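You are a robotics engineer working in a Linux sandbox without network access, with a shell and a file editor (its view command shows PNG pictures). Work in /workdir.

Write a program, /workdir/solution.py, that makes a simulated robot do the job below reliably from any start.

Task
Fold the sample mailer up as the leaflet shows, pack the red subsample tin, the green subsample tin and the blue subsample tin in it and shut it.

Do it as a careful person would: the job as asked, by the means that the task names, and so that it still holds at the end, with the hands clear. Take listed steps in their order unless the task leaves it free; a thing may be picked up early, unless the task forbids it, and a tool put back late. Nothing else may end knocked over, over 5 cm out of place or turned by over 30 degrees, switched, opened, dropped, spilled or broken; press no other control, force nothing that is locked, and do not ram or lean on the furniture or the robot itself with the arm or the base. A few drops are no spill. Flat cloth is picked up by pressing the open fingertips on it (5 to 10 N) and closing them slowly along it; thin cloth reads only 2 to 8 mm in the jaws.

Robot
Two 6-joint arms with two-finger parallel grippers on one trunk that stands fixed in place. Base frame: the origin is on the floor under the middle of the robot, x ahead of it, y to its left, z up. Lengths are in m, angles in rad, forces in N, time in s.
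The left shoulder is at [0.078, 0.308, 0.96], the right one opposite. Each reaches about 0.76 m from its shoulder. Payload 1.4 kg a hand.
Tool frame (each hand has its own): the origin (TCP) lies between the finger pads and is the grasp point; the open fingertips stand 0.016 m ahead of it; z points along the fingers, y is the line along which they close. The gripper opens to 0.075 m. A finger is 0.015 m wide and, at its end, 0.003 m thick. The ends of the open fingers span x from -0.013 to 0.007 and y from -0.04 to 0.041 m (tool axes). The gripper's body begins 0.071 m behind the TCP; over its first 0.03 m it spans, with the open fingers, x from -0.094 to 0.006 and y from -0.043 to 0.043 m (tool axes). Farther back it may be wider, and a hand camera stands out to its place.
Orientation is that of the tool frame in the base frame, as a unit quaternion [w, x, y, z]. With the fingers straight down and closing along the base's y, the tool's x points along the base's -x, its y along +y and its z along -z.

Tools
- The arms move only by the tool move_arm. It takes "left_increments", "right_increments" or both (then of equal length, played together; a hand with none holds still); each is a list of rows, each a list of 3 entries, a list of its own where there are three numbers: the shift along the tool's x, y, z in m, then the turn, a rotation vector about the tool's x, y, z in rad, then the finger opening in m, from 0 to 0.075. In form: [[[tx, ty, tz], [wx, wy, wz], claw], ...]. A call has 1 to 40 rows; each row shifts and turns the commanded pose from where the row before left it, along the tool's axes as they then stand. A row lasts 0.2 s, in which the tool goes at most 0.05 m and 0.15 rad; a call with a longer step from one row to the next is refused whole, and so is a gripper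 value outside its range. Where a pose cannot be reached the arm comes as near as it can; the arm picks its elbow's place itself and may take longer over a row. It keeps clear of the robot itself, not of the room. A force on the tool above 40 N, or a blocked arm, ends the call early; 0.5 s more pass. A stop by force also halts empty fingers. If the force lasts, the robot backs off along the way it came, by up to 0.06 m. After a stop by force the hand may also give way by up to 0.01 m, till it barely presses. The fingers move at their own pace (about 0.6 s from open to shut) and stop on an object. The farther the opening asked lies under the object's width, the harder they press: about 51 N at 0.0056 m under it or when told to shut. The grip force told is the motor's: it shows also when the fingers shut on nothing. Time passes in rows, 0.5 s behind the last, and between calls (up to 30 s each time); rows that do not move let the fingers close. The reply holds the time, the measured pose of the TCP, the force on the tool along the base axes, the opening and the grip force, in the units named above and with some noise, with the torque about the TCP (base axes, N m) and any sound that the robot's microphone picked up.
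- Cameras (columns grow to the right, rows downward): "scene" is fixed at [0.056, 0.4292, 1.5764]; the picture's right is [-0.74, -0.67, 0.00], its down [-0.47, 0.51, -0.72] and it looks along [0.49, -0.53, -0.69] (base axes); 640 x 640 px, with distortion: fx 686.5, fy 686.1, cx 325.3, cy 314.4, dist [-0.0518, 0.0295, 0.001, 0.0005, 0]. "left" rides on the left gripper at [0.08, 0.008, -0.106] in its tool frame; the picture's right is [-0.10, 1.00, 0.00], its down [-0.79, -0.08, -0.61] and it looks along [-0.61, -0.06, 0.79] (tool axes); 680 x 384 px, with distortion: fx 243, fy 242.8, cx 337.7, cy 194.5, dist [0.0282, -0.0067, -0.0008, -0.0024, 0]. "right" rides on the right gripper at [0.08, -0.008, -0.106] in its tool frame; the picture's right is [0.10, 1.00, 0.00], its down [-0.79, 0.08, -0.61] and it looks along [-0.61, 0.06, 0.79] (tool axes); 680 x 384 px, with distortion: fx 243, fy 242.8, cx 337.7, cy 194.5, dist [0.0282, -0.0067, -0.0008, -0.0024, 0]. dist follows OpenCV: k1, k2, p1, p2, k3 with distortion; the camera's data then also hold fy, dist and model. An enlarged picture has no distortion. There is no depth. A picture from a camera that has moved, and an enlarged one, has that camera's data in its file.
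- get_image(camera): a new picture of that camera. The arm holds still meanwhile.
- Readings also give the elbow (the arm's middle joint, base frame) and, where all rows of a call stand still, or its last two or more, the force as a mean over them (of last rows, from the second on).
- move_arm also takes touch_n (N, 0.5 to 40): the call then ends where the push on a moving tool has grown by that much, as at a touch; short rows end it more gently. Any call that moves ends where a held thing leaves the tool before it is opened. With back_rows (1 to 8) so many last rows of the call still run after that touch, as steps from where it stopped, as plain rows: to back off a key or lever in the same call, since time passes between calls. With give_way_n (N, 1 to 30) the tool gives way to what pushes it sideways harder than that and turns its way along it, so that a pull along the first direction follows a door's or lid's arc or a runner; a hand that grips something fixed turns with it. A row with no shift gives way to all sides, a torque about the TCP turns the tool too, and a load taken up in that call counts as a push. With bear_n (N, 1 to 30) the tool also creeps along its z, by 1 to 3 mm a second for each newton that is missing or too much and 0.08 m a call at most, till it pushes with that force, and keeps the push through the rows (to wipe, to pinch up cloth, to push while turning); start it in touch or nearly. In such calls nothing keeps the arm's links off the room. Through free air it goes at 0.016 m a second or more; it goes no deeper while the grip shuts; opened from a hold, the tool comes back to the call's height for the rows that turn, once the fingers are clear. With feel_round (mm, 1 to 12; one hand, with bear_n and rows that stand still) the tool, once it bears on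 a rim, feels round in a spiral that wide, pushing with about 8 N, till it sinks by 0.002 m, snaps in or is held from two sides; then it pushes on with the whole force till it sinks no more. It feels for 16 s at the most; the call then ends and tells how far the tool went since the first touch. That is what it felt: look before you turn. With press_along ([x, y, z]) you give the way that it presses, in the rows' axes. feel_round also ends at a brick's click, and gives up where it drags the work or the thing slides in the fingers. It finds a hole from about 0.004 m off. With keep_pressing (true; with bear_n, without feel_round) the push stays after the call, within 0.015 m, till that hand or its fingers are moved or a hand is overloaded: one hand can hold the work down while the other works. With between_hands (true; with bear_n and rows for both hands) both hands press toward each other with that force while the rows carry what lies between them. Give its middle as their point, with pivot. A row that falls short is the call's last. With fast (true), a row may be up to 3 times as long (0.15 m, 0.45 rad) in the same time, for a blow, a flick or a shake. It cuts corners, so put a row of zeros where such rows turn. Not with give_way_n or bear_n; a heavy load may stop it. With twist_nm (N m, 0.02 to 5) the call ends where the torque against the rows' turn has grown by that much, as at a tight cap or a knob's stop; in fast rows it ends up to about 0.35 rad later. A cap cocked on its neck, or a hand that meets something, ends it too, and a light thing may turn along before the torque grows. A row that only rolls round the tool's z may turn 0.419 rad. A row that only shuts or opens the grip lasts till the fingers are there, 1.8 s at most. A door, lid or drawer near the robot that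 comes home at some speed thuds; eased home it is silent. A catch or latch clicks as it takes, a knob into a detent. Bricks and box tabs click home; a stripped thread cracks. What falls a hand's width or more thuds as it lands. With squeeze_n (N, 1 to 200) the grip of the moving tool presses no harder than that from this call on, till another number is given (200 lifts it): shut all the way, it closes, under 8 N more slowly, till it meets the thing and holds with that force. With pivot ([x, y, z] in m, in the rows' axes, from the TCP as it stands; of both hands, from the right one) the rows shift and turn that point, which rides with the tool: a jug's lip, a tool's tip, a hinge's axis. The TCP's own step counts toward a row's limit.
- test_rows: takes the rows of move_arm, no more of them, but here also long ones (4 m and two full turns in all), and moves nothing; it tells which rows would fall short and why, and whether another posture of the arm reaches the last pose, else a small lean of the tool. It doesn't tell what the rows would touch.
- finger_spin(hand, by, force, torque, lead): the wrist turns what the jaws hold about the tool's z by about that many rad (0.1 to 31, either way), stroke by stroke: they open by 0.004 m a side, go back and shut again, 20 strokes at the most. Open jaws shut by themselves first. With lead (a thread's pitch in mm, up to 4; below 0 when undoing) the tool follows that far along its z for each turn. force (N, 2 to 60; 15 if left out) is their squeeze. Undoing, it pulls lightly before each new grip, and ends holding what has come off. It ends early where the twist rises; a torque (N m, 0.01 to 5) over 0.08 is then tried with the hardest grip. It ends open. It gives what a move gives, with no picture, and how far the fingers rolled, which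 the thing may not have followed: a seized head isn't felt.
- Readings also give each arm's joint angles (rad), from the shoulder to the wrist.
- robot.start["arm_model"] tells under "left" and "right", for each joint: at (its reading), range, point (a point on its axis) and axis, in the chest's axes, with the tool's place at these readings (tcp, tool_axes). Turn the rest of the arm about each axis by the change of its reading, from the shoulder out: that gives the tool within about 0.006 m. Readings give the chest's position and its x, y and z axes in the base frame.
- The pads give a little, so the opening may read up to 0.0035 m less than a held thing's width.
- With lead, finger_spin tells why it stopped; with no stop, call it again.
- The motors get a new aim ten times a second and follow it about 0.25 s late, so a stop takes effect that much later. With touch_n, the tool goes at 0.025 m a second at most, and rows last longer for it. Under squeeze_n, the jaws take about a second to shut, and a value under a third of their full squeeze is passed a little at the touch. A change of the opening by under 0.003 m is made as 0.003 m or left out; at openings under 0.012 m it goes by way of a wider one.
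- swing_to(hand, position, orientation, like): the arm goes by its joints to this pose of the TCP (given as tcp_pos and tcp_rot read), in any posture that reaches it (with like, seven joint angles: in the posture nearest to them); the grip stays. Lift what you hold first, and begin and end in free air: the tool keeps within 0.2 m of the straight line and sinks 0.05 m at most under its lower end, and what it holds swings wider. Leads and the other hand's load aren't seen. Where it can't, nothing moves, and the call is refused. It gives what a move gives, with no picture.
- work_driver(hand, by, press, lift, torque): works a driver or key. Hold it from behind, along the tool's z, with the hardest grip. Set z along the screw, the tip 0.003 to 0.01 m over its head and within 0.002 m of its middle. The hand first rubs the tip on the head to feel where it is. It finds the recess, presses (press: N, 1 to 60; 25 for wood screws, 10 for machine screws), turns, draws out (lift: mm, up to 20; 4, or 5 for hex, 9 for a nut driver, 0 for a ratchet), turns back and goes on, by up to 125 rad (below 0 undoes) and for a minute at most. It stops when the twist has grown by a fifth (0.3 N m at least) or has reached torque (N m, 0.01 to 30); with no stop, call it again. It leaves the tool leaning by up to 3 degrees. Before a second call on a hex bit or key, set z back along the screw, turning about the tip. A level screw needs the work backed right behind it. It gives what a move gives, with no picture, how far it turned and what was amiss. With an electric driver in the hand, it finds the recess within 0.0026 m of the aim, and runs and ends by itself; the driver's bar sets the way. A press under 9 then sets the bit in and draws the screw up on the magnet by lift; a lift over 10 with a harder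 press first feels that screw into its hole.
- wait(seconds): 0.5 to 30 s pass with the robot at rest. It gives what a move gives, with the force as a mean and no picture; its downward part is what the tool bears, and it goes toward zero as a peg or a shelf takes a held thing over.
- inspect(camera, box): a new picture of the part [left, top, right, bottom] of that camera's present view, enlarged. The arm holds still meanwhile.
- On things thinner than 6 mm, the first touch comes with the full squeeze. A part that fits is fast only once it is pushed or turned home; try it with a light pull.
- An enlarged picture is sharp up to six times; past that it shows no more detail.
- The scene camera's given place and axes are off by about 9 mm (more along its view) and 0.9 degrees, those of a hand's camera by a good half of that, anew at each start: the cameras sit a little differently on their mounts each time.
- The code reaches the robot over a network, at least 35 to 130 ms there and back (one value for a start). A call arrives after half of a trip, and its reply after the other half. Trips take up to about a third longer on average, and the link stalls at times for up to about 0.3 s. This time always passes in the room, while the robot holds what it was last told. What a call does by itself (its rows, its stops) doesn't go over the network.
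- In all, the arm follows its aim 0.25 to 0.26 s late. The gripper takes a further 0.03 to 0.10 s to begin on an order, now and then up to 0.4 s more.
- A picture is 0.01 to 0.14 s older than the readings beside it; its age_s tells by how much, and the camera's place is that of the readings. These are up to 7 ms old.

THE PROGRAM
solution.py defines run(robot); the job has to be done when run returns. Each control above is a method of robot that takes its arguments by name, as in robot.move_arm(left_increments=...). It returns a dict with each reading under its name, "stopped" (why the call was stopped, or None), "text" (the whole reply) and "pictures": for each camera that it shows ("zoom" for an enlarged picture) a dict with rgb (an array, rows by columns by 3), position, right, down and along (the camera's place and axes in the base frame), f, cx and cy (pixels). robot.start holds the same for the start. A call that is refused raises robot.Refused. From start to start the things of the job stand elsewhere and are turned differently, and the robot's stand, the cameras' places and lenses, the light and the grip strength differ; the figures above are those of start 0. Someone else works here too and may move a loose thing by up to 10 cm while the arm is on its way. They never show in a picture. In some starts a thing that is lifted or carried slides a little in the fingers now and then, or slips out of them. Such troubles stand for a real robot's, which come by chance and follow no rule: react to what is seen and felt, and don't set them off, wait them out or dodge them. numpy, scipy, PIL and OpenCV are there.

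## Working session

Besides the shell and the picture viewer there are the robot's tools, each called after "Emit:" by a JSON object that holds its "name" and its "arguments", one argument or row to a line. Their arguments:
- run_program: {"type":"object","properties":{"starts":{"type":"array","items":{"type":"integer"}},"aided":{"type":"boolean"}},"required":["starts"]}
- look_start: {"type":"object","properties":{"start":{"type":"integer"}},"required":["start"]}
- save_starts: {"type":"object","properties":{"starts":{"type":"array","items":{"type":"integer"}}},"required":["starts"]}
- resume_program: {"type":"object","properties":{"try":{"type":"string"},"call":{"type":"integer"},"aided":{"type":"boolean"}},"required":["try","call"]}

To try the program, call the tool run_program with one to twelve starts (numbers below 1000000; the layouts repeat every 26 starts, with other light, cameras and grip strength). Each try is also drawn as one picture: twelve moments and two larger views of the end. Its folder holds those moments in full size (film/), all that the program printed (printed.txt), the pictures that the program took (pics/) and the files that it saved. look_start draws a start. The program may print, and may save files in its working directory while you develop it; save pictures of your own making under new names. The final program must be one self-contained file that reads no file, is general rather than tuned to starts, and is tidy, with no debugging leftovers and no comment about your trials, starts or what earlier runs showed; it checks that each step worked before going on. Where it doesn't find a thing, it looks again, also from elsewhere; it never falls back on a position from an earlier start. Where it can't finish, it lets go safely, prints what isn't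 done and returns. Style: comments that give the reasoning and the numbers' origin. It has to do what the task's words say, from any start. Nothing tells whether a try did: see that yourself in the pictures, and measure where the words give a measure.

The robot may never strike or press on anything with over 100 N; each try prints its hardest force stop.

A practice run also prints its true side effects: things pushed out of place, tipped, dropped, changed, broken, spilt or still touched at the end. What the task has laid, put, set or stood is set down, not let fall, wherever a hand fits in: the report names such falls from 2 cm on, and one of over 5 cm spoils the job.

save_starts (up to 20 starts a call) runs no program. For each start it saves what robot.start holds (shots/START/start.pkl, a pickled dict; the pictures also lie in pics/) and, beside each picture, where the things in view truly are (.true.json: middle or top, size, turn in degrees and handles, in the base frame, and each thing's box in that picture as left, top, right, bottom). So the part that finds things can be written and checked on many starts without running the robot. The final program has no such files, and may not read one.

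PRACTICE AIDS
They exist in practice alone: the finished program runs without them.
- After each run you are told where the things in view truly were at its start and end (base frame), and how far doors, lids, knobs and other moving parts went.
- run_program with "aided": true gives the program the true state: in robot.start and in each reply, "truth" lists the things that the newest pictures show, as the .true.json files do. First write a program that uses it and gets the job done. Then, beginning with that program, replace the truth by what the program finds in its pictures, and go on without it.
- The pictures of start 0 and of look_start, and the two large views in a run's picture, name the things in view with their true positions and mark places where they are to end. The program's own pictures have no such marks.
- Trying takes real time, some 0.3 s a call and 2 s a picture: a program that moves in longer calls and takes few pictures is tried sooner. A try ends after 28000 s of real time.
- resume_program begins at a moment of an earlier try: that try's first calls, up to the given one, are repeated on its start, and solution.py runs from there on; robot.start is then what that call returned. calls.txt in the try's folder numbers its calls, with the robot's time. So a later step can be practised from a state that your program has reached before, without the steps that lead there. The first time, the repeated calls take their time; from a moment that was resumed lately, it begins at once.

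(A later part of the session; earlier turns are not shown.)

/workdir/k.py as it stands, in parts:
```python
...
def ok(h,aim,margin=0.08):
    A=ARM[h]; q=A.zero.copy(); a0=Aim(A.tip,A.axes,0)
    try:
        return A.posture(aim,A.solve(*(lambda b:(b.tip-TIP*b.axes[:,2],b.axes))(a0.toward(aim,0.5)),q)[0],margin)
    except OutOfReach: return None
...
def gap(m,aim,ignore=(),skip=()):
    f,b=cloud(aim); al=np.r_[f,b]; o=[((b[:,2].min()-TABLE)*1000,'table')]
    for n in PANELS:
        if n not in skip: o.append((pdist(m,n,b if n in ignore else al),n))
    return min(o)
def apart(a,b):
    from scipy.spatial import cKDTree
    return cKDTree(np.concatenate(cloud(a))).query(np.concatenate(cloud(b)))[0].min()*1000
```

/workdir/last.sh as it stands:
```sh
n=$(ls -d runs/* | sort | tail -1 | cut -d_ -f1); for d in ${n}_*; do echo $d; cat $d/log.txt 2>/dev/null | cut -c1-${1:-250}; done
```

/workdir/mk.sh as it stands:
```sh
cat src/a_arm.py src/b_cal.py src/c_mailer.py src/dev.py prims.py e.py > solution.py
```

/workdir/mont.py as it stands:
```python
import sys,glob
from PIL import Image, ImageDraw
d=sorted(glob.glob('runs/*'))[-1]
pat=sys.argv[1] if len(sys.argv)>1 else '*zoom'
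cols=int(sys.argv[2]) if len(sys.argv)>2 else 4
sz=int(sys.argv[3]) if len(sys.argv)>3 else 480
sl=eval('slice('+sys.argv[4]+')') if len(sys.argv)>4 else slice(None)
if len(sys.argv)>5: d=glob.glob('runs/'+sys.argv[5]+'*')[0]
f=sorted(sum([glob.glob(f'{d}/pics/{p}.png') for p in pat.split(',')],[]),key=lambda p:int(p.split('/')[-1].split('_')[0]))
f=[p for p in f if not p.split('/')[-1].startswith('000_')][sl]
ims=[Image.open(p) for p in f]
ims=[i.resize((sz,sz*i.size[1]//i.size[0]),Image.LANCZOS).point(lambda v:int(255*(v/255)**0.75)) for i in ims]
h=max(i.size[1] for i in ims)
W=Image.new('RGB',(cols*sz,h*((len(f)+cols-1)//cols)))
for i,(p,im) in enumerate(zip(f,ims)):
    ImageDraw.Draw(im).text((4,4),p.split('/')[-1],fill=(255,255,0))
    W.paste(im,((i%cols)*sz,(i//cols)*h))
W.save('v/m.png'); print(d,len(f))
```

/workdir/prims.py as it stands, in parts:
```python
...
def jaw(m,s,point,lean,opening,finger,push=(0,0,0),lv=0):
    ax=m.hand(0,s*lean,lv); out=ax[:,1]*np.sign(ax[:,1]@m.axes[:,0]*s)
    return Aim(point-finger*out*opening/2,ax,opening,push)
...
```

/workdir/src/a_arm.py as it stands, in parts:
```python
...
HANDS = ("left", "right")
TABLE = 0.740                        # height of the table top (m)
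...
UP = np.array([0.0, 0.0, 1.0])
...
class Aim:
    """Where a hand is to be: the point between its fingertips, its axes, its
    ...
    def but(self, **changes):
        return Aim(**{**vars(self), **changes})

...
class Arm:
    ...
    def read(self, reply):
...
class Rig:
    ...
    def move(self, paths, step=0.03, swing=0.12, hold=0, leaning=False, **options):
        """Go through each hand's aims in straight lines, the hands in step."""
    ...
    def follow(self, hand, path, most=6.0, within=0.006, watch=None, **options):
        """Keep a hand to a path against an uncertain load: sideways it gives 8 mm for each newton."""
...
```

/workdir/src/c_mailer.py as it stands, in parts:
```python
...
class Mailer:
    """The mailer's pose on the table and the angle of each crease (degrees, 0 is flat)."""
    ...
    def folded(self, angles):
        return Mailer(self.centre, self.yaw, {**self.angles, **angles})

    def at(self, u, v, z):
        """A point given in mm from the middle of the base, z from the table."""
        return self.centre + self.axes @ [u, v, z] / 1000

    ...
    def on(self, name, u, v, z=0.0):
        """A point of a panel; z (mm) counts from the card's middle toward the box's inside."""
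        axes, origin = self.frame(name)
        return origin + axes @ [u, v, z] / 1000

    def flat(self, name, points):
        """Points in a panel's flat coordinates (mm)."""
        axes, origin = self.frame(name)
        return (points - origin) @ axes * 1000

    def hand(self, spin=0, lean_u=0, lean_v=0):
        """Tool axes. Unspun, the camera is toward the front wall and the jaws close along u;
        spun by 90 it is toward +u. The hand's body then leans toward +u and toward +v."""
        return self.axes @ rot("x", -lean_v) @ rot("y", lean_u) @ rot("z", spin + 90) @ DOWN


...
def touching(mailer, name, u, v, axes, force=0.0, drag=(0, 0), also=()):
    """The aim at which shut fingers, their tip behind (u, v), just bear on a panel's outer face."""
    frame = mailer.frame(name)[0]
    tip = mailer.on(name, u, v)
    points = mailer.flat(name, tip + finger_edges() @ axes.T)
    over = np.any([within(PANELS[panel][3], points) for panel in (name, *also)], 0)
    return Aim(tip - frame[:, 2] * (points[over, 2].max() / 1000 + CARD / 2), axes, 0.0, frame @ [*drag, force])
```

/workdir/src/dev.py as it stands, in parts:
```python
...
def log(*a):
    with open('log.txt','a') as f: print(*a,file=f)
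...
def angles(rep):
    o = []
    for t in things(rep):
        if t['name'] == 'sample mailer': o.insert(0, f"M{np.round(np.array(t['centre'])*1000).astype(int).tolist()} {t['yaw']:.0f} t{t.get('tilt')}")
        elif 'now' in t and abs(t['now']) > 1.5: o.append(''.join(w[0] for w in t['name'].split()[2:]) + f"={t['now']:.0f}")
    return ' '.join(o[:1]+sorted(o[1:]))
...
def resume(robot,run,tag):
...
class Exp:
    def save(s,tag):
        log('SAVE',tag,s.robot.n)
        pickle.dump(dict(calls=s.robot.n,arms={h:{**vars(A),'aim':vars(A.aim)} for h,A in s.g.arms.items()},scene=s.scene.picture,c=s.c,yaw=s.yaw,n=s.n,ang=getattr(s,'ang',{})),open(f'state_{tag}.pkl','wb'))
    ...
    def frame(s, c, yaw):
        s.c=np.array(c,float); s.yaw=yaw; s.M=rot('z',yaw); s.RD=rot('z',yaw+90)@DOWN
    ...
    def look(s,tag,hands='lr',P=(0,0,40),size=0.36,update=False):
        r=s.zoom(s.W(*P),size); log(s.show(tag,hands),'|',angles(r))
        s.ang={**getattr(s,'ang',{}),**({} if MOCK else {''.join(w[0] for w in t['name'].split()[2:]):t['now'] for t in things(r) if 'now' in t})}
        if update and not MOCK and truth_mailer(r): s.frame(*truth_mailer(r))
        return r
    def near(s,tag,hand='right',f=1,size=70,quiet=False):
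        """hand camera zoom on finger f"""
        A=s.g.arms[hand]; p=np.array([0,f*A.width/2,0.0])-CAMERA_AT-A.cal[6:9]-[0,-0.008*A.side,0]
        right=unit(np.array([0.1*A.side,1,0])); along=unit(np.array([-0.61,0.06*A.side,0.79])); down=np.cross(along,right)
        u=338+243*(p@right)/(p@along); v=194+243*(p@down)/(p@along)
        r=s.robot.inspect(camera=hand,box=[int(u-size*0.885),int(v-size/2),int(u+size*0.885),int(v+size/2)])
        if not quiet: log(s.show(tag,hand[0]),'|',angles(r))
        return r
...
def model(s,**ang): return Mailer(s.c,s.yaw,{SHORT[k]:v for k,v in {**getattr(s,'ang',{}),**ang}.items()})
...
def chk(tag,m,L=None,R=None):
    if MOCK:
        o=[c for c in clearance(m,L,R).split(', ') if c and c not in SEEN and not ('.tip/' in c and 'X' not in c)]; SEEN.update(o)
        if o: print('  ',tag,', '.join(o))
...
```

Emit:
{"name": "resume_program", "arguments": {
  "try": "043_start15",
  "call": 145,
  "aided": true
}}

```text
start 15: the program ran to its end; ended at 231 s after 30 calls; force stops 0; side effects: mailer is still touched; picture: runs/044_start15/film.png
truly, at the start (base frame, m): sample mailer middle [0.427, -0.042, 0.741], turned -97.0 degrees; subsample tin middle [0.498, 0.216, 0.749], turned -120.0 degrees; sample mailer inside top [0.431, -0.042, 0.743], turned -97.0 degrees; subsample tin middle [0.609, 0.157, 0.749], turned -179.0 degrees; subsample tin middle [0.563, -0.313, 0.749], turned -100.0 degrees; sample mailer left front ear middle [0.361, 0.079, 0.741], turned to -0.0 degrees (shut 90.0, open 0.0); sample mailer left inner wall middle [0.448, 0.144, 0.741], turned to -0.0 degrees (shut 90.0, open 0.0); sample mailer left wall top middle [0.445, 0.112, 0.741], turned to -0.0 degrees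 (shut 90.0, open 0.0); sample mailer left outer wall middle [0.441, 0.08, 0.741], turned to -0.0 degrees (shut 90.0, open 0.0); sample mailer right front ear middle [0.336, -0.144, 0.741], turned to -0.0 degrees (shut 90.0, open 0.0); sample mailer front wall middle [0.347, -0.032, 0.741], turned to 0.0 degrees (shut 90.0, open 0.0); sample mailer right outer wall middle [0.413, -0.163, 0.741], turned to -0.0 degrees (shut 90.0, open 0.0); sample mailer left back ear middle [0.518, 0.061, 0.741], turned to 0.0 degrees (shut 90.0, open 0.0); sample mailer right wall top middle [0.409, -0.195, 0.741], turned to -0.0 degrees (shut 90.0, open 0.0); sample mailer right inner wall middle [0.406, -0.227, 0.741], turned to -0.0 degrees (shut 90.0, open 0.0); sample mailer right back ear middle [0.493, -0.162, 0.741], turned to 0.0 degrees (shut 90.0, open 0.0)
truly, at the end (base frame, m): sample mailer middle [0.43, -0.042, 0.741], turned -96.0 degrees; subsample tin middle [0.498, 0.216, 0.749], turned -120.0 degrees; sample mailer inside top [0.434, -0.043, 0.743], turned -96.0 degrees; subsample tin middle [0.609, 0.157, 0.749], turned -179.0 degrees; subsample tin middle [0.563, -0.313, 0.749], turned -100.0 degrees; sample mailer right inner wall middle [0.418, -0.165, 0.818], turned to 55.3 degrees (shut 90.0, open 0.0); sample mailer right wall top middle [0.417, -0.174, 0.789], turned to 6.3 degrees (shut 90.0, open 0.0); sample mailer left outer wall middle [0.442, 0.079, 0.742], turned to 0.5 degrees (shut 90.0, open 0.0); sample mailer left back ear middle [0.51, 0.063, 0.763], turned to 0.2 degrees (shut 90.0, open 0.0); sample mailer right outer wall middle [0.419, -0.154, 0.764], turned to 50.3 degrees (shut 90.0, open 0.0); sample mailer back wall middle [0.5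, -0.049, 0.764], turned to 50.2 degrees (shut 90.0, open 0.0); sample mailer right front ear middle [0.374, -0.137, 0.775], turned to 66.0 degrees (shut 90.0, open 0.0); sample mailer left wall top middle [0.445, 0.112, 0.742], turned to -0.8 degrees (shut 90.0, open 0.0); sample mailer left front ear middle [0.377, 0.076, 0.766], turned to 0.0 degrees (shut 90.0, open 0.0); sample mailer right back ear middle [0.473, -0.147, 0.776], turned to 64.1 degrees (shut 90.0, open 0.0); sample mailer front wall middle [0.365, -0.036, 0.767], turned to 62.5 degrees (shut 90.0, open 0.0)
truly, parts that move: sample mailer left front ear turns from 90 (shut) to 0 (open) degrees: -0 at the start, -0 to -0 on the way, 0 at the end; sample mailer left inner wall turns from 90 (shut) to 0 (open) degrees: -0 at the start, -0 to 38.1 on the way, 13.4 at the end; sample mailer left wall top turns from 90 (shut) to 0 (open) degrees: -0 at the start, -1 to 2.7 on the way, -0.8 at the end; sample mailer left outer wall turns from 90 (shut) to 0 (open) degrees: -0 at the start, -0.1 to 1.8 on the way, 0.5 at the end; sample mailer right front ear turns from 90 (shut) to 0 (open) degrees: -0 at the start, -0.6 to 124.3 on the way, 66 at the end; sample mailer front wall turns from 90 (shut) to 0 (open) degrees: 0 at the start, 0 to 124.7 on the way, 62.5 at the end; sample mailer right outer wall turns from 90 (shut) to 0 (open) degrees: -0 at the start, -0.2 to 93 on the way, 50.3 at the end; sample mailer left back ear turns from 90 (shut) to 0 (open) degrees: 0 at the start, 0 to 0.3 on the way, 0.2 at the end
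```

```bash
cd /workdir && sh last.sh | cut -c1-230; python3 mont.py '*zoom' 3 480 -6,None
```

```text
runs/044_start15
25 | r e[-1 -1 -0] w40.0 g0 F[3 5 -4] P[-1.2 -0.0 0.8] | M[430, -43, 741] -96 t0 bw=50 fw=63 rbe=64 rfe=62 riw=23 row=28 rwt=7
92 | r e[-3 8 3] w40.0 g0 F[2 -2 3] P[-0.9 -2.0 -0.9] | M[430, -43, 741] -96 t0 bw=50 fw=62 rbe=90 rfe=89 riw=28 row=90 rwt=9
53 | r e[-4 8 1] w39.8 g0 F[2 -5 4] P[-0.7 -2.8 -2.4] | M[430, -43, 741] -96 t0 bw=50 fw=62 rbe=95 rfe=96 riw=40 row=93 rwt=16
75 | r e[1 7 -3] w39.9 g0 F[2 -4 2] P[-0.1 -3.0 -3.0] | M[430, -43, 741] -96 t0 bw=50 fw=62 rbe=88 rfe=88 riw=72 row=88 rwt=18
105 | r e[4 6 -4] w39.8 g0 F[2 -4 3] P[1.4 -3.0 -2.9] | M[430, -42, 741] -96 t0 bw=50 fw=62 rbe=88 rfe=88 riw=103 row=88 rwt=16
rest | r e[1 -2 -2] w40.0 g0 F[-1 -5 2] P[0.0 0.0 0.0] | M[430, -42, 741] -96 t0 bw=50 fw=62 rbe=64 rfe=66 riw=55 row=50 rwt=6
SAVE f 175
runs/044_start15 6
```

View /workdir/v/m.png

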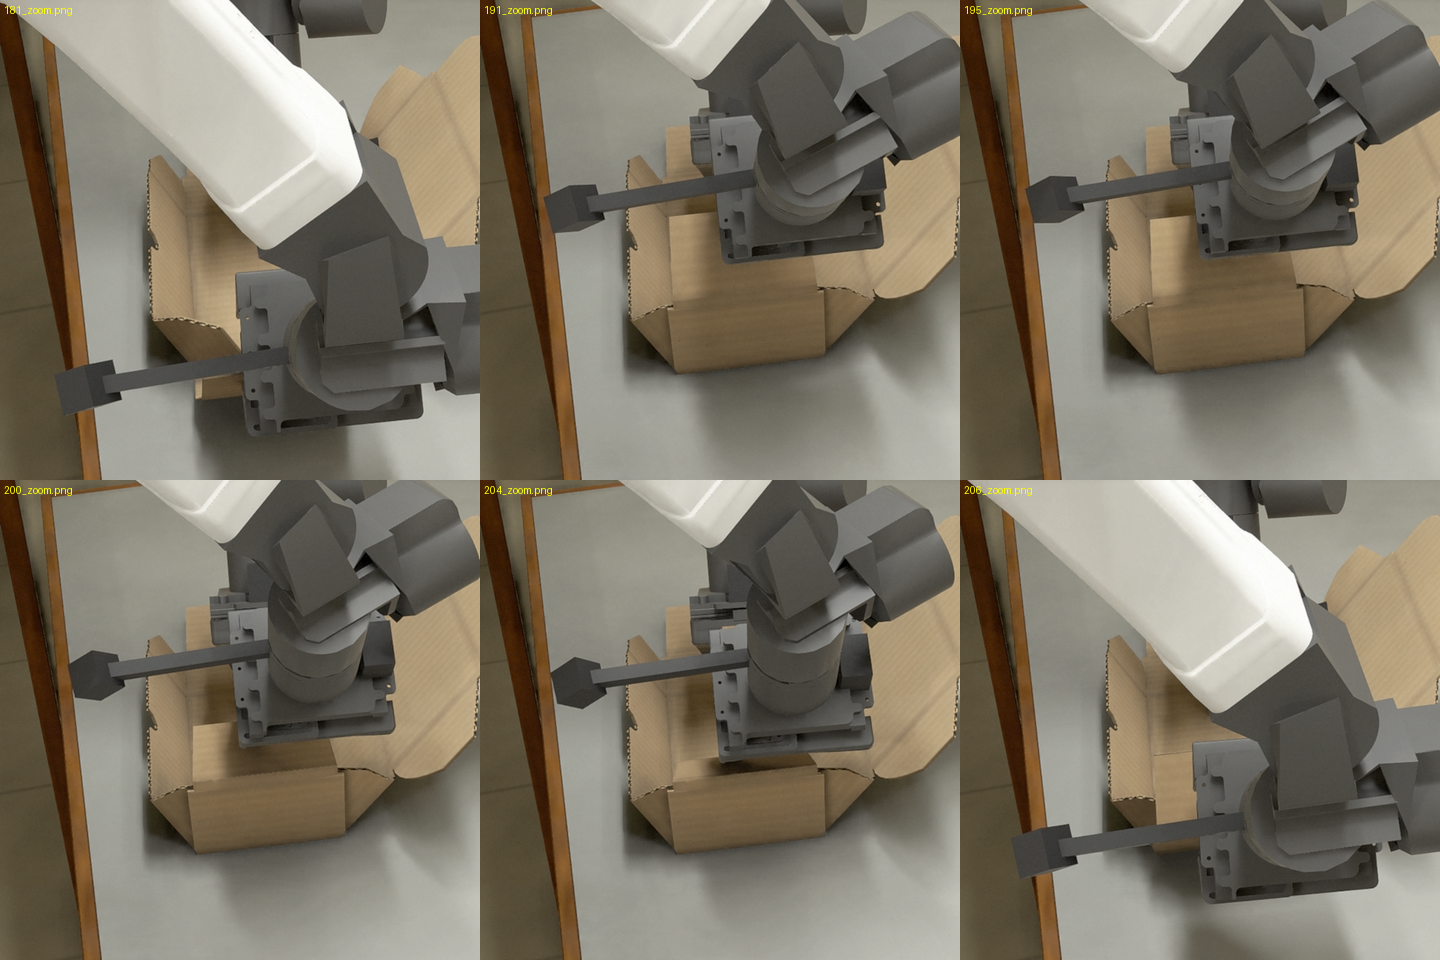

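```bash
cd /workdir && cat >> prims.py <<'E'
def roll_side(x,hand,V=-12):
    g=x.g; s=g.arms[hand].side; other=HANDS[s<0]; m=x.model(); U=m.axes[:,0]*s; I=hand+' inner'; O=hand+' outer'
    def S(o,t,i): return m.folded({O:o,hand+' top':t,I:i})
    def G(o,t,i,F,zb=40,r=36,gap=0,lean=None,opening=None):
        a=S(o,t,i); A=a.on(I,s*(158+r),V,-1.4-gap); B=a.on(O,s*(93.2+zb),V,-1.4); d=B-A
        p=jaw(m,s,A,math.degrees(math.atan2(-d[2],d@U)) if lean is None else lean,opening or np.linalg.norm(d),-1,a.frame(I)[0]@[0,0,F])
        chk(f'{o} {t} {i}',a,**{hand[0].upper():p,other[0].upper():g.arms[other].aim}); return p
    o,t,i=[m.angles[hand+k] for k in (' outer',' top',' inner')]
    p=G(o,t,i,0,gap=10,lean=45,opening=0.05)
    g.move({hand:[p.but(tip=p.tip+0.02*U),p]})
    g.follow(hand,[G(65,10,62,1.5,lean=45,opening=0.05),G(82,14,75,2.5,lean=38,opening=0.052)],step=0.012,most=2); x.look('82',hand[0])
    g.follow(hand,[G(88,18,95,2.5,zb=36)],step=0.01,most=2); x.look('113',hand[0])
    g.move({hand:G(88,30,108,1.5,zb=32)},step=0.006,leaning=True); x.look('138',hand[0]); x.near('',hand,f=0,size=160,quiet=True)
    x.save('g')
    g.move({hand:G(88,55,105,0,zb=28)},step=0.006); x.look('160',hand[0]); x.near('',hand,f=0,size=160,quiet=True)
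    c=Aim(m.at(s*90,V,27),m.hand(0,0),0.016); g.move({hand:c},step=0.006,squeeze_n=20,hold=2); x.look('16',hand[0]); x.near('',hand,f=0,size=160,quiet=True)
    g.move({hand:c.but(opening=0)},hold=4); x.look('shut',hand[0]); x.near('',hand,f=0,size=160,quiet=True)
    g.move({hand:c.but(opening=0,push=-10*UP-3*U)},hold=2); x.look('push',hand[0]); x.near('',hand,f=0,size=160,quiet=True)
    x.save('h'); log(x.robot.last['text'][:0], [k for k in x.robot.last])
    g.move({hand:c.but(opening=0.03)},hold=3); x.look('open',hand[0]); x.near('',hand,f=0,size=160,quiet=True)
E
cat > e.py <<'E'
def run(robot):
    x=resume(robot,'044','f')
    roll_side(x,'right')
E
sh mk.sh && python3 mock.py 15
```

```text
   88 18 95 R.tip/right outer X20, R.tip/right inner X27
   88 30 108 R.tip/right outer X16, R.tip/right inner X23
   88 55 105 R.tip/right outer X11, R.tip/right inner X18, R.fing/right outer X12, R.fing/right top 2
15 ok 14 17
```

Emit:
{"name": "resume_program", "arguments": {
  "try": "044_start15",
  "call": 175,
  "aided": true
}}

```text
start 15: the program ran to its end; ended at 256 s after 26 calls; force stops 0; side effects: mailer is still touched; mailer right inner is still touched; picture: runs/045_start15/film.png
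truly, at the start (base frame, m): sample mailer middle [0.427, -0.042, 0.741], turned -97.0 degrees; subsample tin middle [0.498, 0.216, 0.749], turned -120.0 degrees; sample mailer inside top [0.431, -0.042, 0.743], turned -97.0 degrees; subsample tin middle [0.609, 0.157, 0.749], turned -179.0 degrees; subsample tin middle [0.563, -0.313, 0.749], turned -100.0 degrees; sample mailer left front ear middle [0.361, 0.079, 0.741], turned to -0.0 degrees (shut 90.0, open 0.0); sample mailer left inner wall middle [0.448, 0.144, 0.741], turned to -0.0 degrees (shut 90.0, open 0.0); sample mailer left wall top middle [0.445, 0.112, 0.741], turned to -0.0 degrees (shut 90.0, open 0.0); sample mailer left outer wall middle [0.441, 0.08, 0.741], turned to -0.0 degrees (shut 90.0, open 0.0); sample mailer right front ear middle [0.336, -0.144, 0.741], turned to -0.0 degrees (shut 90.0, open 0.0); sample mailer front wall middle [0.347, -0.032, 0.741], turned to 0.0 degrees (shut 90.0, open 0.0); sample mailer right outer wall middle [0.413, -0.163, 0.741], turned to -0.0 degrees (shut 90.0, open 0.0); sample mailer left back ear middle [0.518, 0.061, 0.741], turned to 0.0 degrees (shut 90.0, open 0.0); sample mailer right wall top middle [0.409, -0.195, 0.741], turned to -0.0 degrees (shut 90.0, open 0.0); sample mailer right inner wall middle [0.406, -0.227, 0.741], turned to -0.0 degrees (shut 90.0, open 0.0); sample mailer right back ear middle [0.493, -0.162, 0.741], turned to 0.0 degrees (shut 90.0, open 0.0)
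truly, at the end (base frame, m): sample mailer middle [0.43, -0.042, 0.741], turned -96.0 degrees; subsample tin middle [0.498, 0.216, 0.749], turned -120.0 degrees; sample mailer inside top [0.434, -0.042, 0.743], turned -96.0 degrees; subsample tin middle [0.563, -0.313, 0.749], turned -100.0 degrees; sample mailer right wall top middle [0.422, -0.123, 0.802], turned to 9.9 degrees (shut 90.0, open 0.0); sample mailer right inner wall middle [0.425, -0.098, 0.792], turned to 98.2 degrees (shut 90.0, open 0.0); sample mailer right outer wall middle [0.421, -0.13, 0.77], turned to 100.0 degrees (shut 90.0, open 0.0); sample mailer right front ear middle [0.374, -0.119, 0.776], turned to 108.3 degrees (shut 90.0, open 0.0); sample mailer left outer wall middle [0.442, 0.08, 0.742], turned to 0.2 degrees (shut 90.0, open 0.0); sample mailer left back ear middle [0.508, 0.063, 0.764], turned to 0.2 degrees (shut 90.0, open 0.0); sample mailer right back ear middle [0.472, -0.13, 0.776], turned to 106.8 degrees (shut 90.0, open 0.0); sample mailer back wall middle [0.498, -0.049, 0.765], turned to 54.6 degrees (shut 90.0, open 0.0); sample mailer left wall top middle [0.445, 0.112, 0.742], turned to -0.7 degrees (shut 90.0, open 0.0); sample mailer left front ear middle [0.375, 0.077, 0.765], turned to 0.0 degrees (shut 90.0, open 0.0); sample mailer front wall middle [0.364, -0.035, 0.766], turned to 57.6 degrees (shut 90.0, open 0.0); sample mailer left inner wall middle [0.448, 0.143, 0.748], turned to 13.4 degrees (shut 90.0, open 0.0)
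truly, parts that move: sample mailer left front ear turns from 90 (shut) to 0 (open) degrees: -0 at the start, -0 to -0 on the way, 0 at the end; sample mailer left inner wall turns from 90 (shut) to 0 (open) degrees: -0 at the start, -0 to 13.4 on the way, 13.4 at the end; sample mailer left wall top turns from 90 (shut) to 0 (open) degrees: -0 at the start, -0.8 to -0 on the way, -0.7 at the end; sample mailer left outer wall turns from 90 (shut) to 0 (open) degrees: -0 at the start, -0 to 0.5 on the way, 0.2 at the end; sample mailer right front ear turns from 90 (shut) to 0 (open) degrees: -0 at the start, -0 to 115.2 on the way, 108.3 at the end; sample mailer front wall turns from 90 (shut) to 0 (open) degrees: 0 at the start, 0 to 63.4 on the way, 57.6 at the end; sample mailer right outer wall turns from 90 (shut) to 0 (open) degrees: -0 at the start, -0 to 101.8 on the way, 100 at the end; sample mailer left back ear turns from 90 (shut) to 0 (open) degrees: 0 at the start, 0 to 0.2 on the way, 0.2 at the end
```

```bash
cd /workdir && sh last.sh | cut -c1-330; python3 mont.py '*zoom' 4 420 -12,None
```

```text
runs/045_start15
82 | r e[0 2 -6] w53.0 g0 F[1 -5 2] P[0.0 -1.7 -1.6] | M[430, -42, 741] -96 t0 bw=50 fw=62 liw=13 rbe=81 rfe=83 riw=88 row=78 rwt=11
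STOPPED stopped in row 2 (right hand): the held thing left the tool; the commanded pose is now the measured one
113 | r e[0 0 0] w39.3 g7 F[0 0 0] P[1.6 -1.8 -1.6] | M[430, -42, 741] -96 t0 bw=50 fw=62 liw=13 rbe=93 rfe=88 riw=102 row=88 rwt=5
138 | r e[-5 3 14] w31.7 g8 F[3 -5 7] P[2.0 -1.9 -0.4] | M[430, -42, 741] -96 t0 bw=52 fw=62 liw=13 rbe=102 rfe=103 riw=102 row=96 rwt=3
SAVE g 186
STOPPED stopped in row 2 (right hand): the held thing left the tool; the commanded pose is now the measured one
160 | r e[0 0 0] w19.2 g13 F[1 -0 3] P[0.0 0.0 0.0] | M[430, -42, 741] -96 t0 bw=53 fw=60 liw=13 rbe=108 rfe=115 riw=105 row=101
16 | r e[-14 3 29] w18.5 g16 F[3 -5 16] P[0.0 0.0 0.0] | M[430, -42, 741] -96 t0 bw=53 fw=59 liw=13 rbe=108 rfe=114 riw=102 row=101 rwt=3
shut | r e[-13 3 29] w18.3 g16 F[2 -2 17] P[0.0 0.0 0.0] | M[430, -42, 741] -96 t0 bw=54 fw=59 liw=13 rbe=107 rfe=111 riw=103 row=100 rwt=3
push | r e[-14 2 30] w18.7 g19 F[6 -3 26] P[-3.0 0.0 -10.0] | M[430, -42, 741] -96 t0 bw=54 fw=58 liw=13 rbe=110 rfe=114 riw=100 row=102 rwt=5
SAVE h 198
 ['stopped', 'text', '2.41 times; it has an f, cx and cy of its own', 'truth', 'pictures']
open | r e[-16 3 23] w30.4 g0 F[-1 1 7] P[0.0 0.0 0.0] | M[430, -42, 741] -96 t0 bw=55 fw=58 liw=13 rbe=107 rfe=108 riw=98 row=100 rwt=10
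runs/045_start15 12
```

View /workdir/v/m.png

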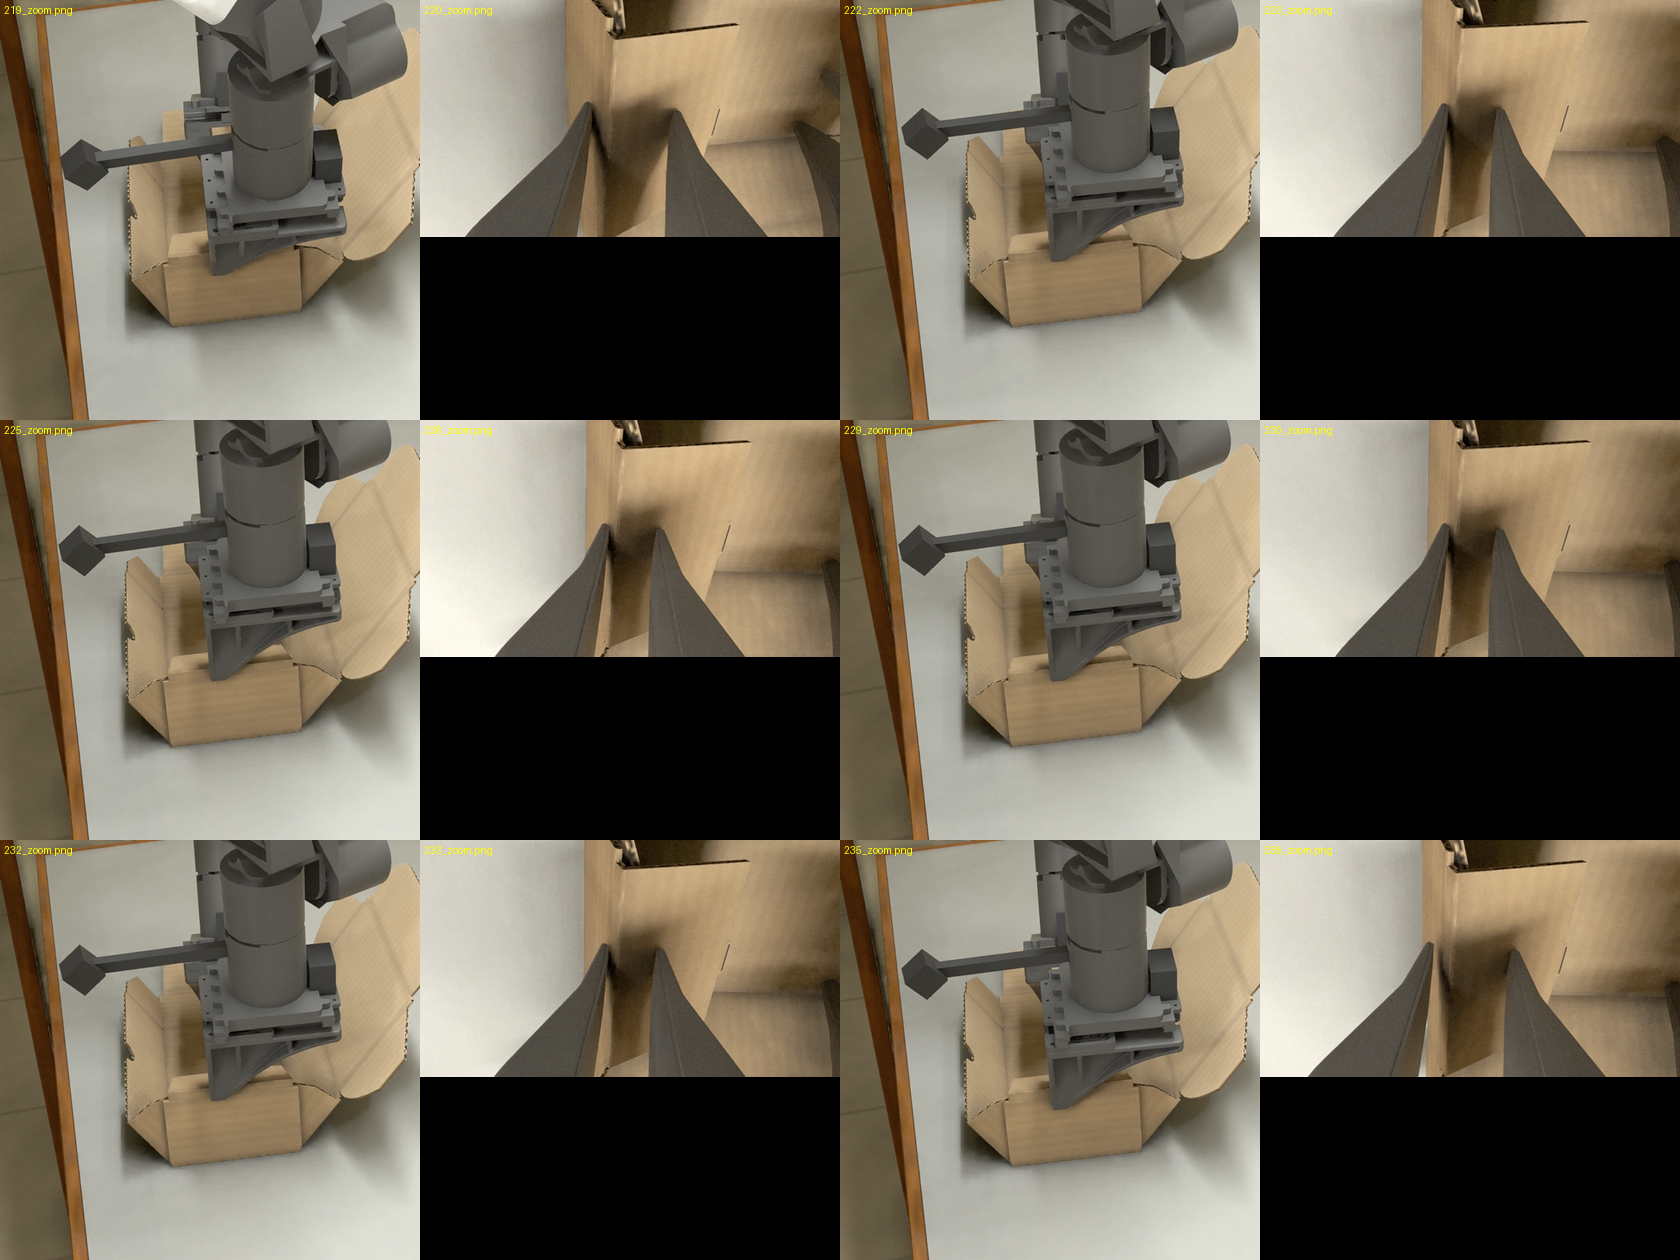

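```bash
cd /workdir && python3 - <<'E'
s=open('prims.py').read()
a=s.index("    o,t,i=[m.angles[hand+k]")
s=s[:a]+'''    def A(o,t,i,Fn,Fd,lean,opening=0.062,r=45,gap=0):
        a=S(o,t,i); p=jaw(m,s,a.on(I,s*(158+r),V,-1.4-gap),lean,opening,-1,a.frame(I)[0]@[0,0,Fn]-Fd*UP)
        chk(f'{o} {t} {i}',a,**{hand[0].upper():p,other[0].upper():g.arms[other].aim}); return p
    def look(tag): x.look(tag,hand[0]); x.near('',hand,f=0,size=200,quiet=True)
    o,t,i=[m.angles[hand+k] for k in (' outer',' top',' inner')]
    p=A(o,t,i,0,0,40,gap=10)
    g.move({hand:[p.but(tip=p.tip+0.02*U),p]},squeeze_n=200)
    g.follow(hand,[A(65,10,62,1.5,0,38),A(82,14,75,1,1.5,30)],step=0.012,most=2)
    g.follow(hand,[A(88,16,95,0,3,20)],step=0.01,most=2); look('111')
    g.follow(hand,[A(88,25,102,0,4,14)],step=0.006,most=4,within=0.004); look('127')
    g.follow(hand,[A(88,40,102,0,4,10)],step=0.006,most=5,within=0.004); look('142')
    x.save('g')
    p=A(88,40,102,0,4,10); q=p.but(tip=m.at(s*76,V,20),axes=m.hand(0,s*5),opening=0.04)
    g.move({hand:q},step=0.006,leaning=True); look('40')
    c=Aim(m.at(s*90,V,18),m.hand(0,0),0.0,-3*UP); g.move({hand:c},step=0.006,squeeze_n=12,hold=4); look('shut')
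    g.move({hand:c.but(push=-10*UP-2*U)},hold=2,squeeze_n=25); look('push')
    x.save('h')
'''
open('prims.py','w').write(s)
E
sh mk.sh && python3 mock.py 15
```

```text
   88 25 102 R.tip/right inner X26
   88 40 102 R.tip/right inner X23
15 ok 13 15
```

Emit:
{"name": "resume_program", "arguments": {
  "try": "044_start15",
  "call": 175,
  "aided": true
}}

```text
start 15: the program ran to its end; ended at 250 s after 27 calls; force stops 0; side effects: mailer is still touched; mailer right side is still touched; mailer right inner is still touched; picture: runs/046_start15/film.png
truly, at the start (base frame, m): sample mailer middle [0.427, -0.042, 0.741], turned -97.0 degrees; subsample tin middle [0.498, 0.216, 0.749], turned -120.0 degrees; sample mailer inside top [0.431, -0.042, 0.743], turned -97.0 degrees; subsample tin middle [0.609, 0.157, 0.749], turned -179.0 degrees; subsample tin middle [0.563, -0.313, 0.749], turned -100.0 degrees; sample mailer left front ear middle [0.361, 0.079, 0.741], turned to -0.0 degrees (shut 90.0, open 0.0); sample mailer left inner wall middle [0.448, 0.144, 0.741], turned to -0.0 degrees (shut 90.0, open 0.0); sample mailer left wall top middle [0.445, 0.112, 0.741], turned to -0.0 degrees (shut 90.0, open 0.0); sample mailer left outer wall middle [0.441, 0.08, 0.741], turned to -0.0 degrees (shut 90.0, open 0.0); sample mailer right front ear middle [0.336, -0.144, 0.741], turned to -0.0 degrees (shut 90.0, open 0.0); sample mailer front wall middle [0.347, -0.032, 0.741], turned to 0.0 degrees (shut 90.0, open 0.0); sample mailer right outer wall middle [0.413, -0.163, 0.741], turned to -0.0 degrees (shut 90.0, open 0.0); sample mailer left back ear middle [0.518, 0.061, 0.741], turned to 0.0 degrees (shut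 90.0, open 0.0); sample mailer right wall top middle [0.409, -0.195, 0.741], turned to -0.0 degrees (shut 90.0, open 0.0); sample mailer right inner wall middle [0.406, -0.227, 0.741], turned to -0.0 degrees (shut 90.0, open 0.0); sample mailer right back ear middle [0.493, -0.162, 0.741], turned to 0.0 degrees (shut 90.0, open 0.0)
truly, at the end (base frame, m): sample mailer middle [0.43, -0.042, 0.741], turned -96.0 degrees; subsample tin middle [0.498, 0.216, 0.749], turned -120.0 degrees; sample mailer inside top [0.434, -0.043, 0.743], turned -96.0 degrees; subsample tin middle [0.563, -0.313, 0.749], turned -100.0 degrees; sample mailer right inner wall middle [0.423, -0.114, 0.787], turned to 112.5 degrees (shut 90.0, open 0.0); sample mailer right wall top middle [0.421, -0.135, 0.803], turned to 21.8 degrees (shut 90.0, open 0.0); sample mailer right outer wall middle [0.42, -0.136, 0.771], turned to 88.7 degrees (shut 90.0, open 0.0); sample mailer right front ear middle [0.377, -0.128, 0.776], turned to 88.8 degrees (shut 90.0, open 0.0); sample mailer left outer wall middle [0.442, 0.08, 0.742], turned to 0.5 degrees (shut 90.0, open 0.0); sample mailer right back ear middle [0.47, -0.137, 0.777], turned to 88.6 degrees (shut 90.0, open 0.0); sample mailer left back ear middle [0.508, 0.063, 0.764], turned to 0.2 degrees (shut 90.0, open 0.0); sample mailer back wall middle [0.498, -0.049, 0.765], turned to 54.0 degrees (shut 90.0, open 0.0); sample mailer left wall top middle [0.445, 0.112, 0.742], turned to -0.8 degrees (shut 90.0, open 0.0); sample mailer left front ear middle [0.377, 0.076, 0.766], turned to 0.0 degrees (shut 90.0, open 0.0); sample mailer front wall middle [0.365, -0.036, 0.767], turned to 62.3 degrees (shut 90.0, open 0.0); sample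 mailer left inner wall middle [0.448, 0.142, 0.748], turned to 13.4 degrees (shut 90.0, open 0.0)
truly, parts that move: sample mailer left front ear turns from 90 (shut) to 0 (open) degrees: -0 at the start, -0 to -0 on the way, 0 at the end; sample mailer left inner wall turns from 90 (shut) to 0 (open) degrees: -0 at the start, -0 to 13.4 on the way, 13.4 at the end; sample mailer left wall top turns from 90 (shut) to 0 (open) degrees: -0 at the start, -0.8 to -0 on the way, -0.8 at the end; sample mailer left outer wall turns from 90 (shut) to 0 (open) degrees: -0 at the start, -0 to 0.5 on the way, 0.5 at the end; sample mailer right front ear turns from 90 (shut) to 0 (open) degrees: -0 at the start, -0 to 89.1 on the way, 88.8 at the end; sample mailer front wall turns from 90 (shut) to 0 (open) degrees: 0 at the start, 0 to 62.5 on the way, 62.3 at the end; sample mailer right outer wall turns from 90 (shut) to 0 (open) degrees: -0 at the start, -0 to 89.3 on the way, 88.7 at the end; sample mailer left back ear turns from 90 (shut) to 0 (open) degrees: 0 at the start, 0 to 0.2 on the way, 0.2 at the end
```

```bash
cd /workdir && sh last.sh | cut -c1-330; python3 mont.py '*zoom' 4 420 -12,None
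```

```text
runs/046_start15
111 | r e[-2 2 -1] w62.1 g1 F[2 -5 2] P[0.4 -2.0 -2.6] | M[430, -42, 741] -96 t0 bw=50 fw=62 liw=13 rbe=87 rfe=87 riw=98 row=85 rwt=13
127 | r e[-7 2 3] w62.1 g1 F[0 -1 5] P[1.7 -3.6 -4.2] | M[430, -42, 741] -96 t0 bw=51 fw=62 liw=13 rbe=88 rfe=88 riw=107 row=88 rwt=10
142 | r e[-9 3 5] w62.3 g2 F[-1 -2 6] P[2.7 -4.1 -4.9] | M[430, -42, 741] -96 t0 bw=52 fw=62 liw=13 rbe=88 rfe=89 riw=109 row=89 rwt=16
SAVE g 193
40 | r e[-2 3 11] w42.3 g25 F[4 -3 12] P[3.2 -4.2 -5.0] | M[430, -42, 741] -96 t0 bw=52 fw=62 liw=13 rbe=89 rfe=89 riw=111 row=89 rwt=20
shut | r e[-14 3 13] w42.1 g10 F[3 -5 9] P[0.0 -0.0 -3.0] | M[430, -42, 741] -96 t0 bw=53 fw=62 liw=13 rbe=88 rfe=89 riw=110 row=88 rwt=22
push | r e[-13 2 14] w39.8 g21 F[6 -3 17] P[-2.0 0.0 -10.0] | M[430, -42, 741] -96 t0 bw=54 fw=62 liw=13 rbe=88 rfe=89 riw=112 row=89 rwt=22
SAVE h 202
runs/046_start15 12
```

```bash
cd /workdir && cat > /tmp/t.py <<'E'
exec(open('/workdir/k.py').read())
m=Mailer([0.43,-0.03,TABLE],-96,{'back':80,'front':88,'right front ear':80,'right inner':13})
H=Aim(m.at(-50,-51.5,35),m.hand(-90,-15,0),0.003)
print('holder',gap(m,H,('front',)),ok('left',H) is not None)
for t in (-8,20,45,70,95,120,145):
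    a=m.folded({'right back ear':t}); R=[]
    for spin in (-30,0,30,60,90):
      for lu in (20,35,50,62):
        for lv in (-35,-20,0,20):
          ax=m.hand(spin,lu,lv); p=touching(a,'right back ear',126,51.5+27,ax)
          d=a.flat('right back ear',p.tip)[2]
          if d>-16 and ok('right',p) is not None: R.append((round(min(gap(a,p,('right back ear',))[0],apart(p,H)-10)),spin,lu,lv))
    print(t,sorted(R)[::-1][:6])
m=m.folded({'right back ear':90,'right front ear':90})
def jaw(m,s,point,lean,opening,finger,lv=0,spin=0):
    ax=m.hand(spin,s*lean,lv); out=ax[:,1]*np.sign(ax[:,1]@m.axes[:,0]*s)
    return Aim(point-finger*out*opening/2,ax,opening)
for (o,t,i,r,lean,w,f) in ((45,3,28,34,48,.04,1),(92,3,28,34,48,.04,1),(92,15,60,34,40,.04,1),(90,18,100,34,35,.04,1),(88,16,95,45,20,.062,-1),(88,40,102,45,10,.062,-1),(90,90,90,40,0,.01,-1)):
    a=m.folded({'right outer':o,'right top':t,'right inner':i}); o_=[]
    for V in (-20,-10):
      for lv in (-15,-25,-32):
        p=jaw(m,1,a.on('right inner',158+r,V,-1.4),lean,w,f,lv); G=gap(a,p,('right inner','right outer','right top','right front ear','right back ear'))
        o_.append(f"{G[0]:.0f}{G[1][:7]}/{apart(p,H):.0f}{'' if ok('right',p) is not None else '!'}")
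    print(o,t,i,o_)
E
python3 /tmp/t.py
```

```text
holder (np.float64(21.78113087734458), 'left front ear') True
-8 [(18, 30, 62, 0), (17, 30, 50, 20), (17, 0, 35, 20), (17, -30, 35, 0), (16, -30, 50, -20), (15, 0, 62, 0)]
20 [(19, 30, 62, 0), (17, -30, 35, -35), (16, 30, 62, 20), (16, 0, 50, -20), (16, 0, 50, -35), (16, -30, 50, -20)]
45 [(20, -30, 35, -35), (19, 90, 50, -35), (18, 90, 50, -20), (18, -30, 50, -20), (16, -30, 50, -35), (14, 60, 35, -35)]
70 [(23, 60, 35, -35), (21, 90, 50, -20), (21, 90, 35, -20), (21, -30, 50, -35), (17, 90, 50, -35), (15, 90, 35, -35)]
95 [(14, 90, 50, -20), (13, 90, 35, -20), (12, -30, 62, -35), (11, 60, 35, -35), (11, -30, 62, -20), (9, 90, 50, -35)]
120 [(14, 90, 50, -20), (7, 90, 50, -35), (3, 30, 20, -35), (2, 60, 50, -20), (1, 60, 50, -35), (1, -30, 62, -20)]
145 [(2, 90, 50, -20), (0, 90, 50, 20), (0, 90, 50, 0), (0, 90, 50, -35), (0, 90, 35, 20), (0, 90, 20, 20)]
45 3 28 ['35right i/93', '32right i/93', '30right i/93', '35right i/93', '32right i/93', '30right i/93']
92 3 28 ['7right w/21', '22right w/20', '34right w/19', '3right w/21', '17right w/20', '28right w/19']
92 15 60 ['7right w/3', '19right w/2', '29right w/2', '0right w/3', '9right w/3', '19right w/3']
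90 18 100 ['5right w/12', '18right w/11', '17right t/10', '0right w/13', '8right w/12', '17right t/12']
88 16 95 ['5right w/18', '17right w/18', '18front/18', '0right w/18', '8right w/18', '17right w/18']
88 40 102 ['8right w/22', '9right t/20', '5right t/19', '0right w/23', '9right t/22', '5right t/21']
90 90 90 ['10right t/17', '6right t/15', '0front/15', '0lid/17', '6right t/15', '2right t/15']
```

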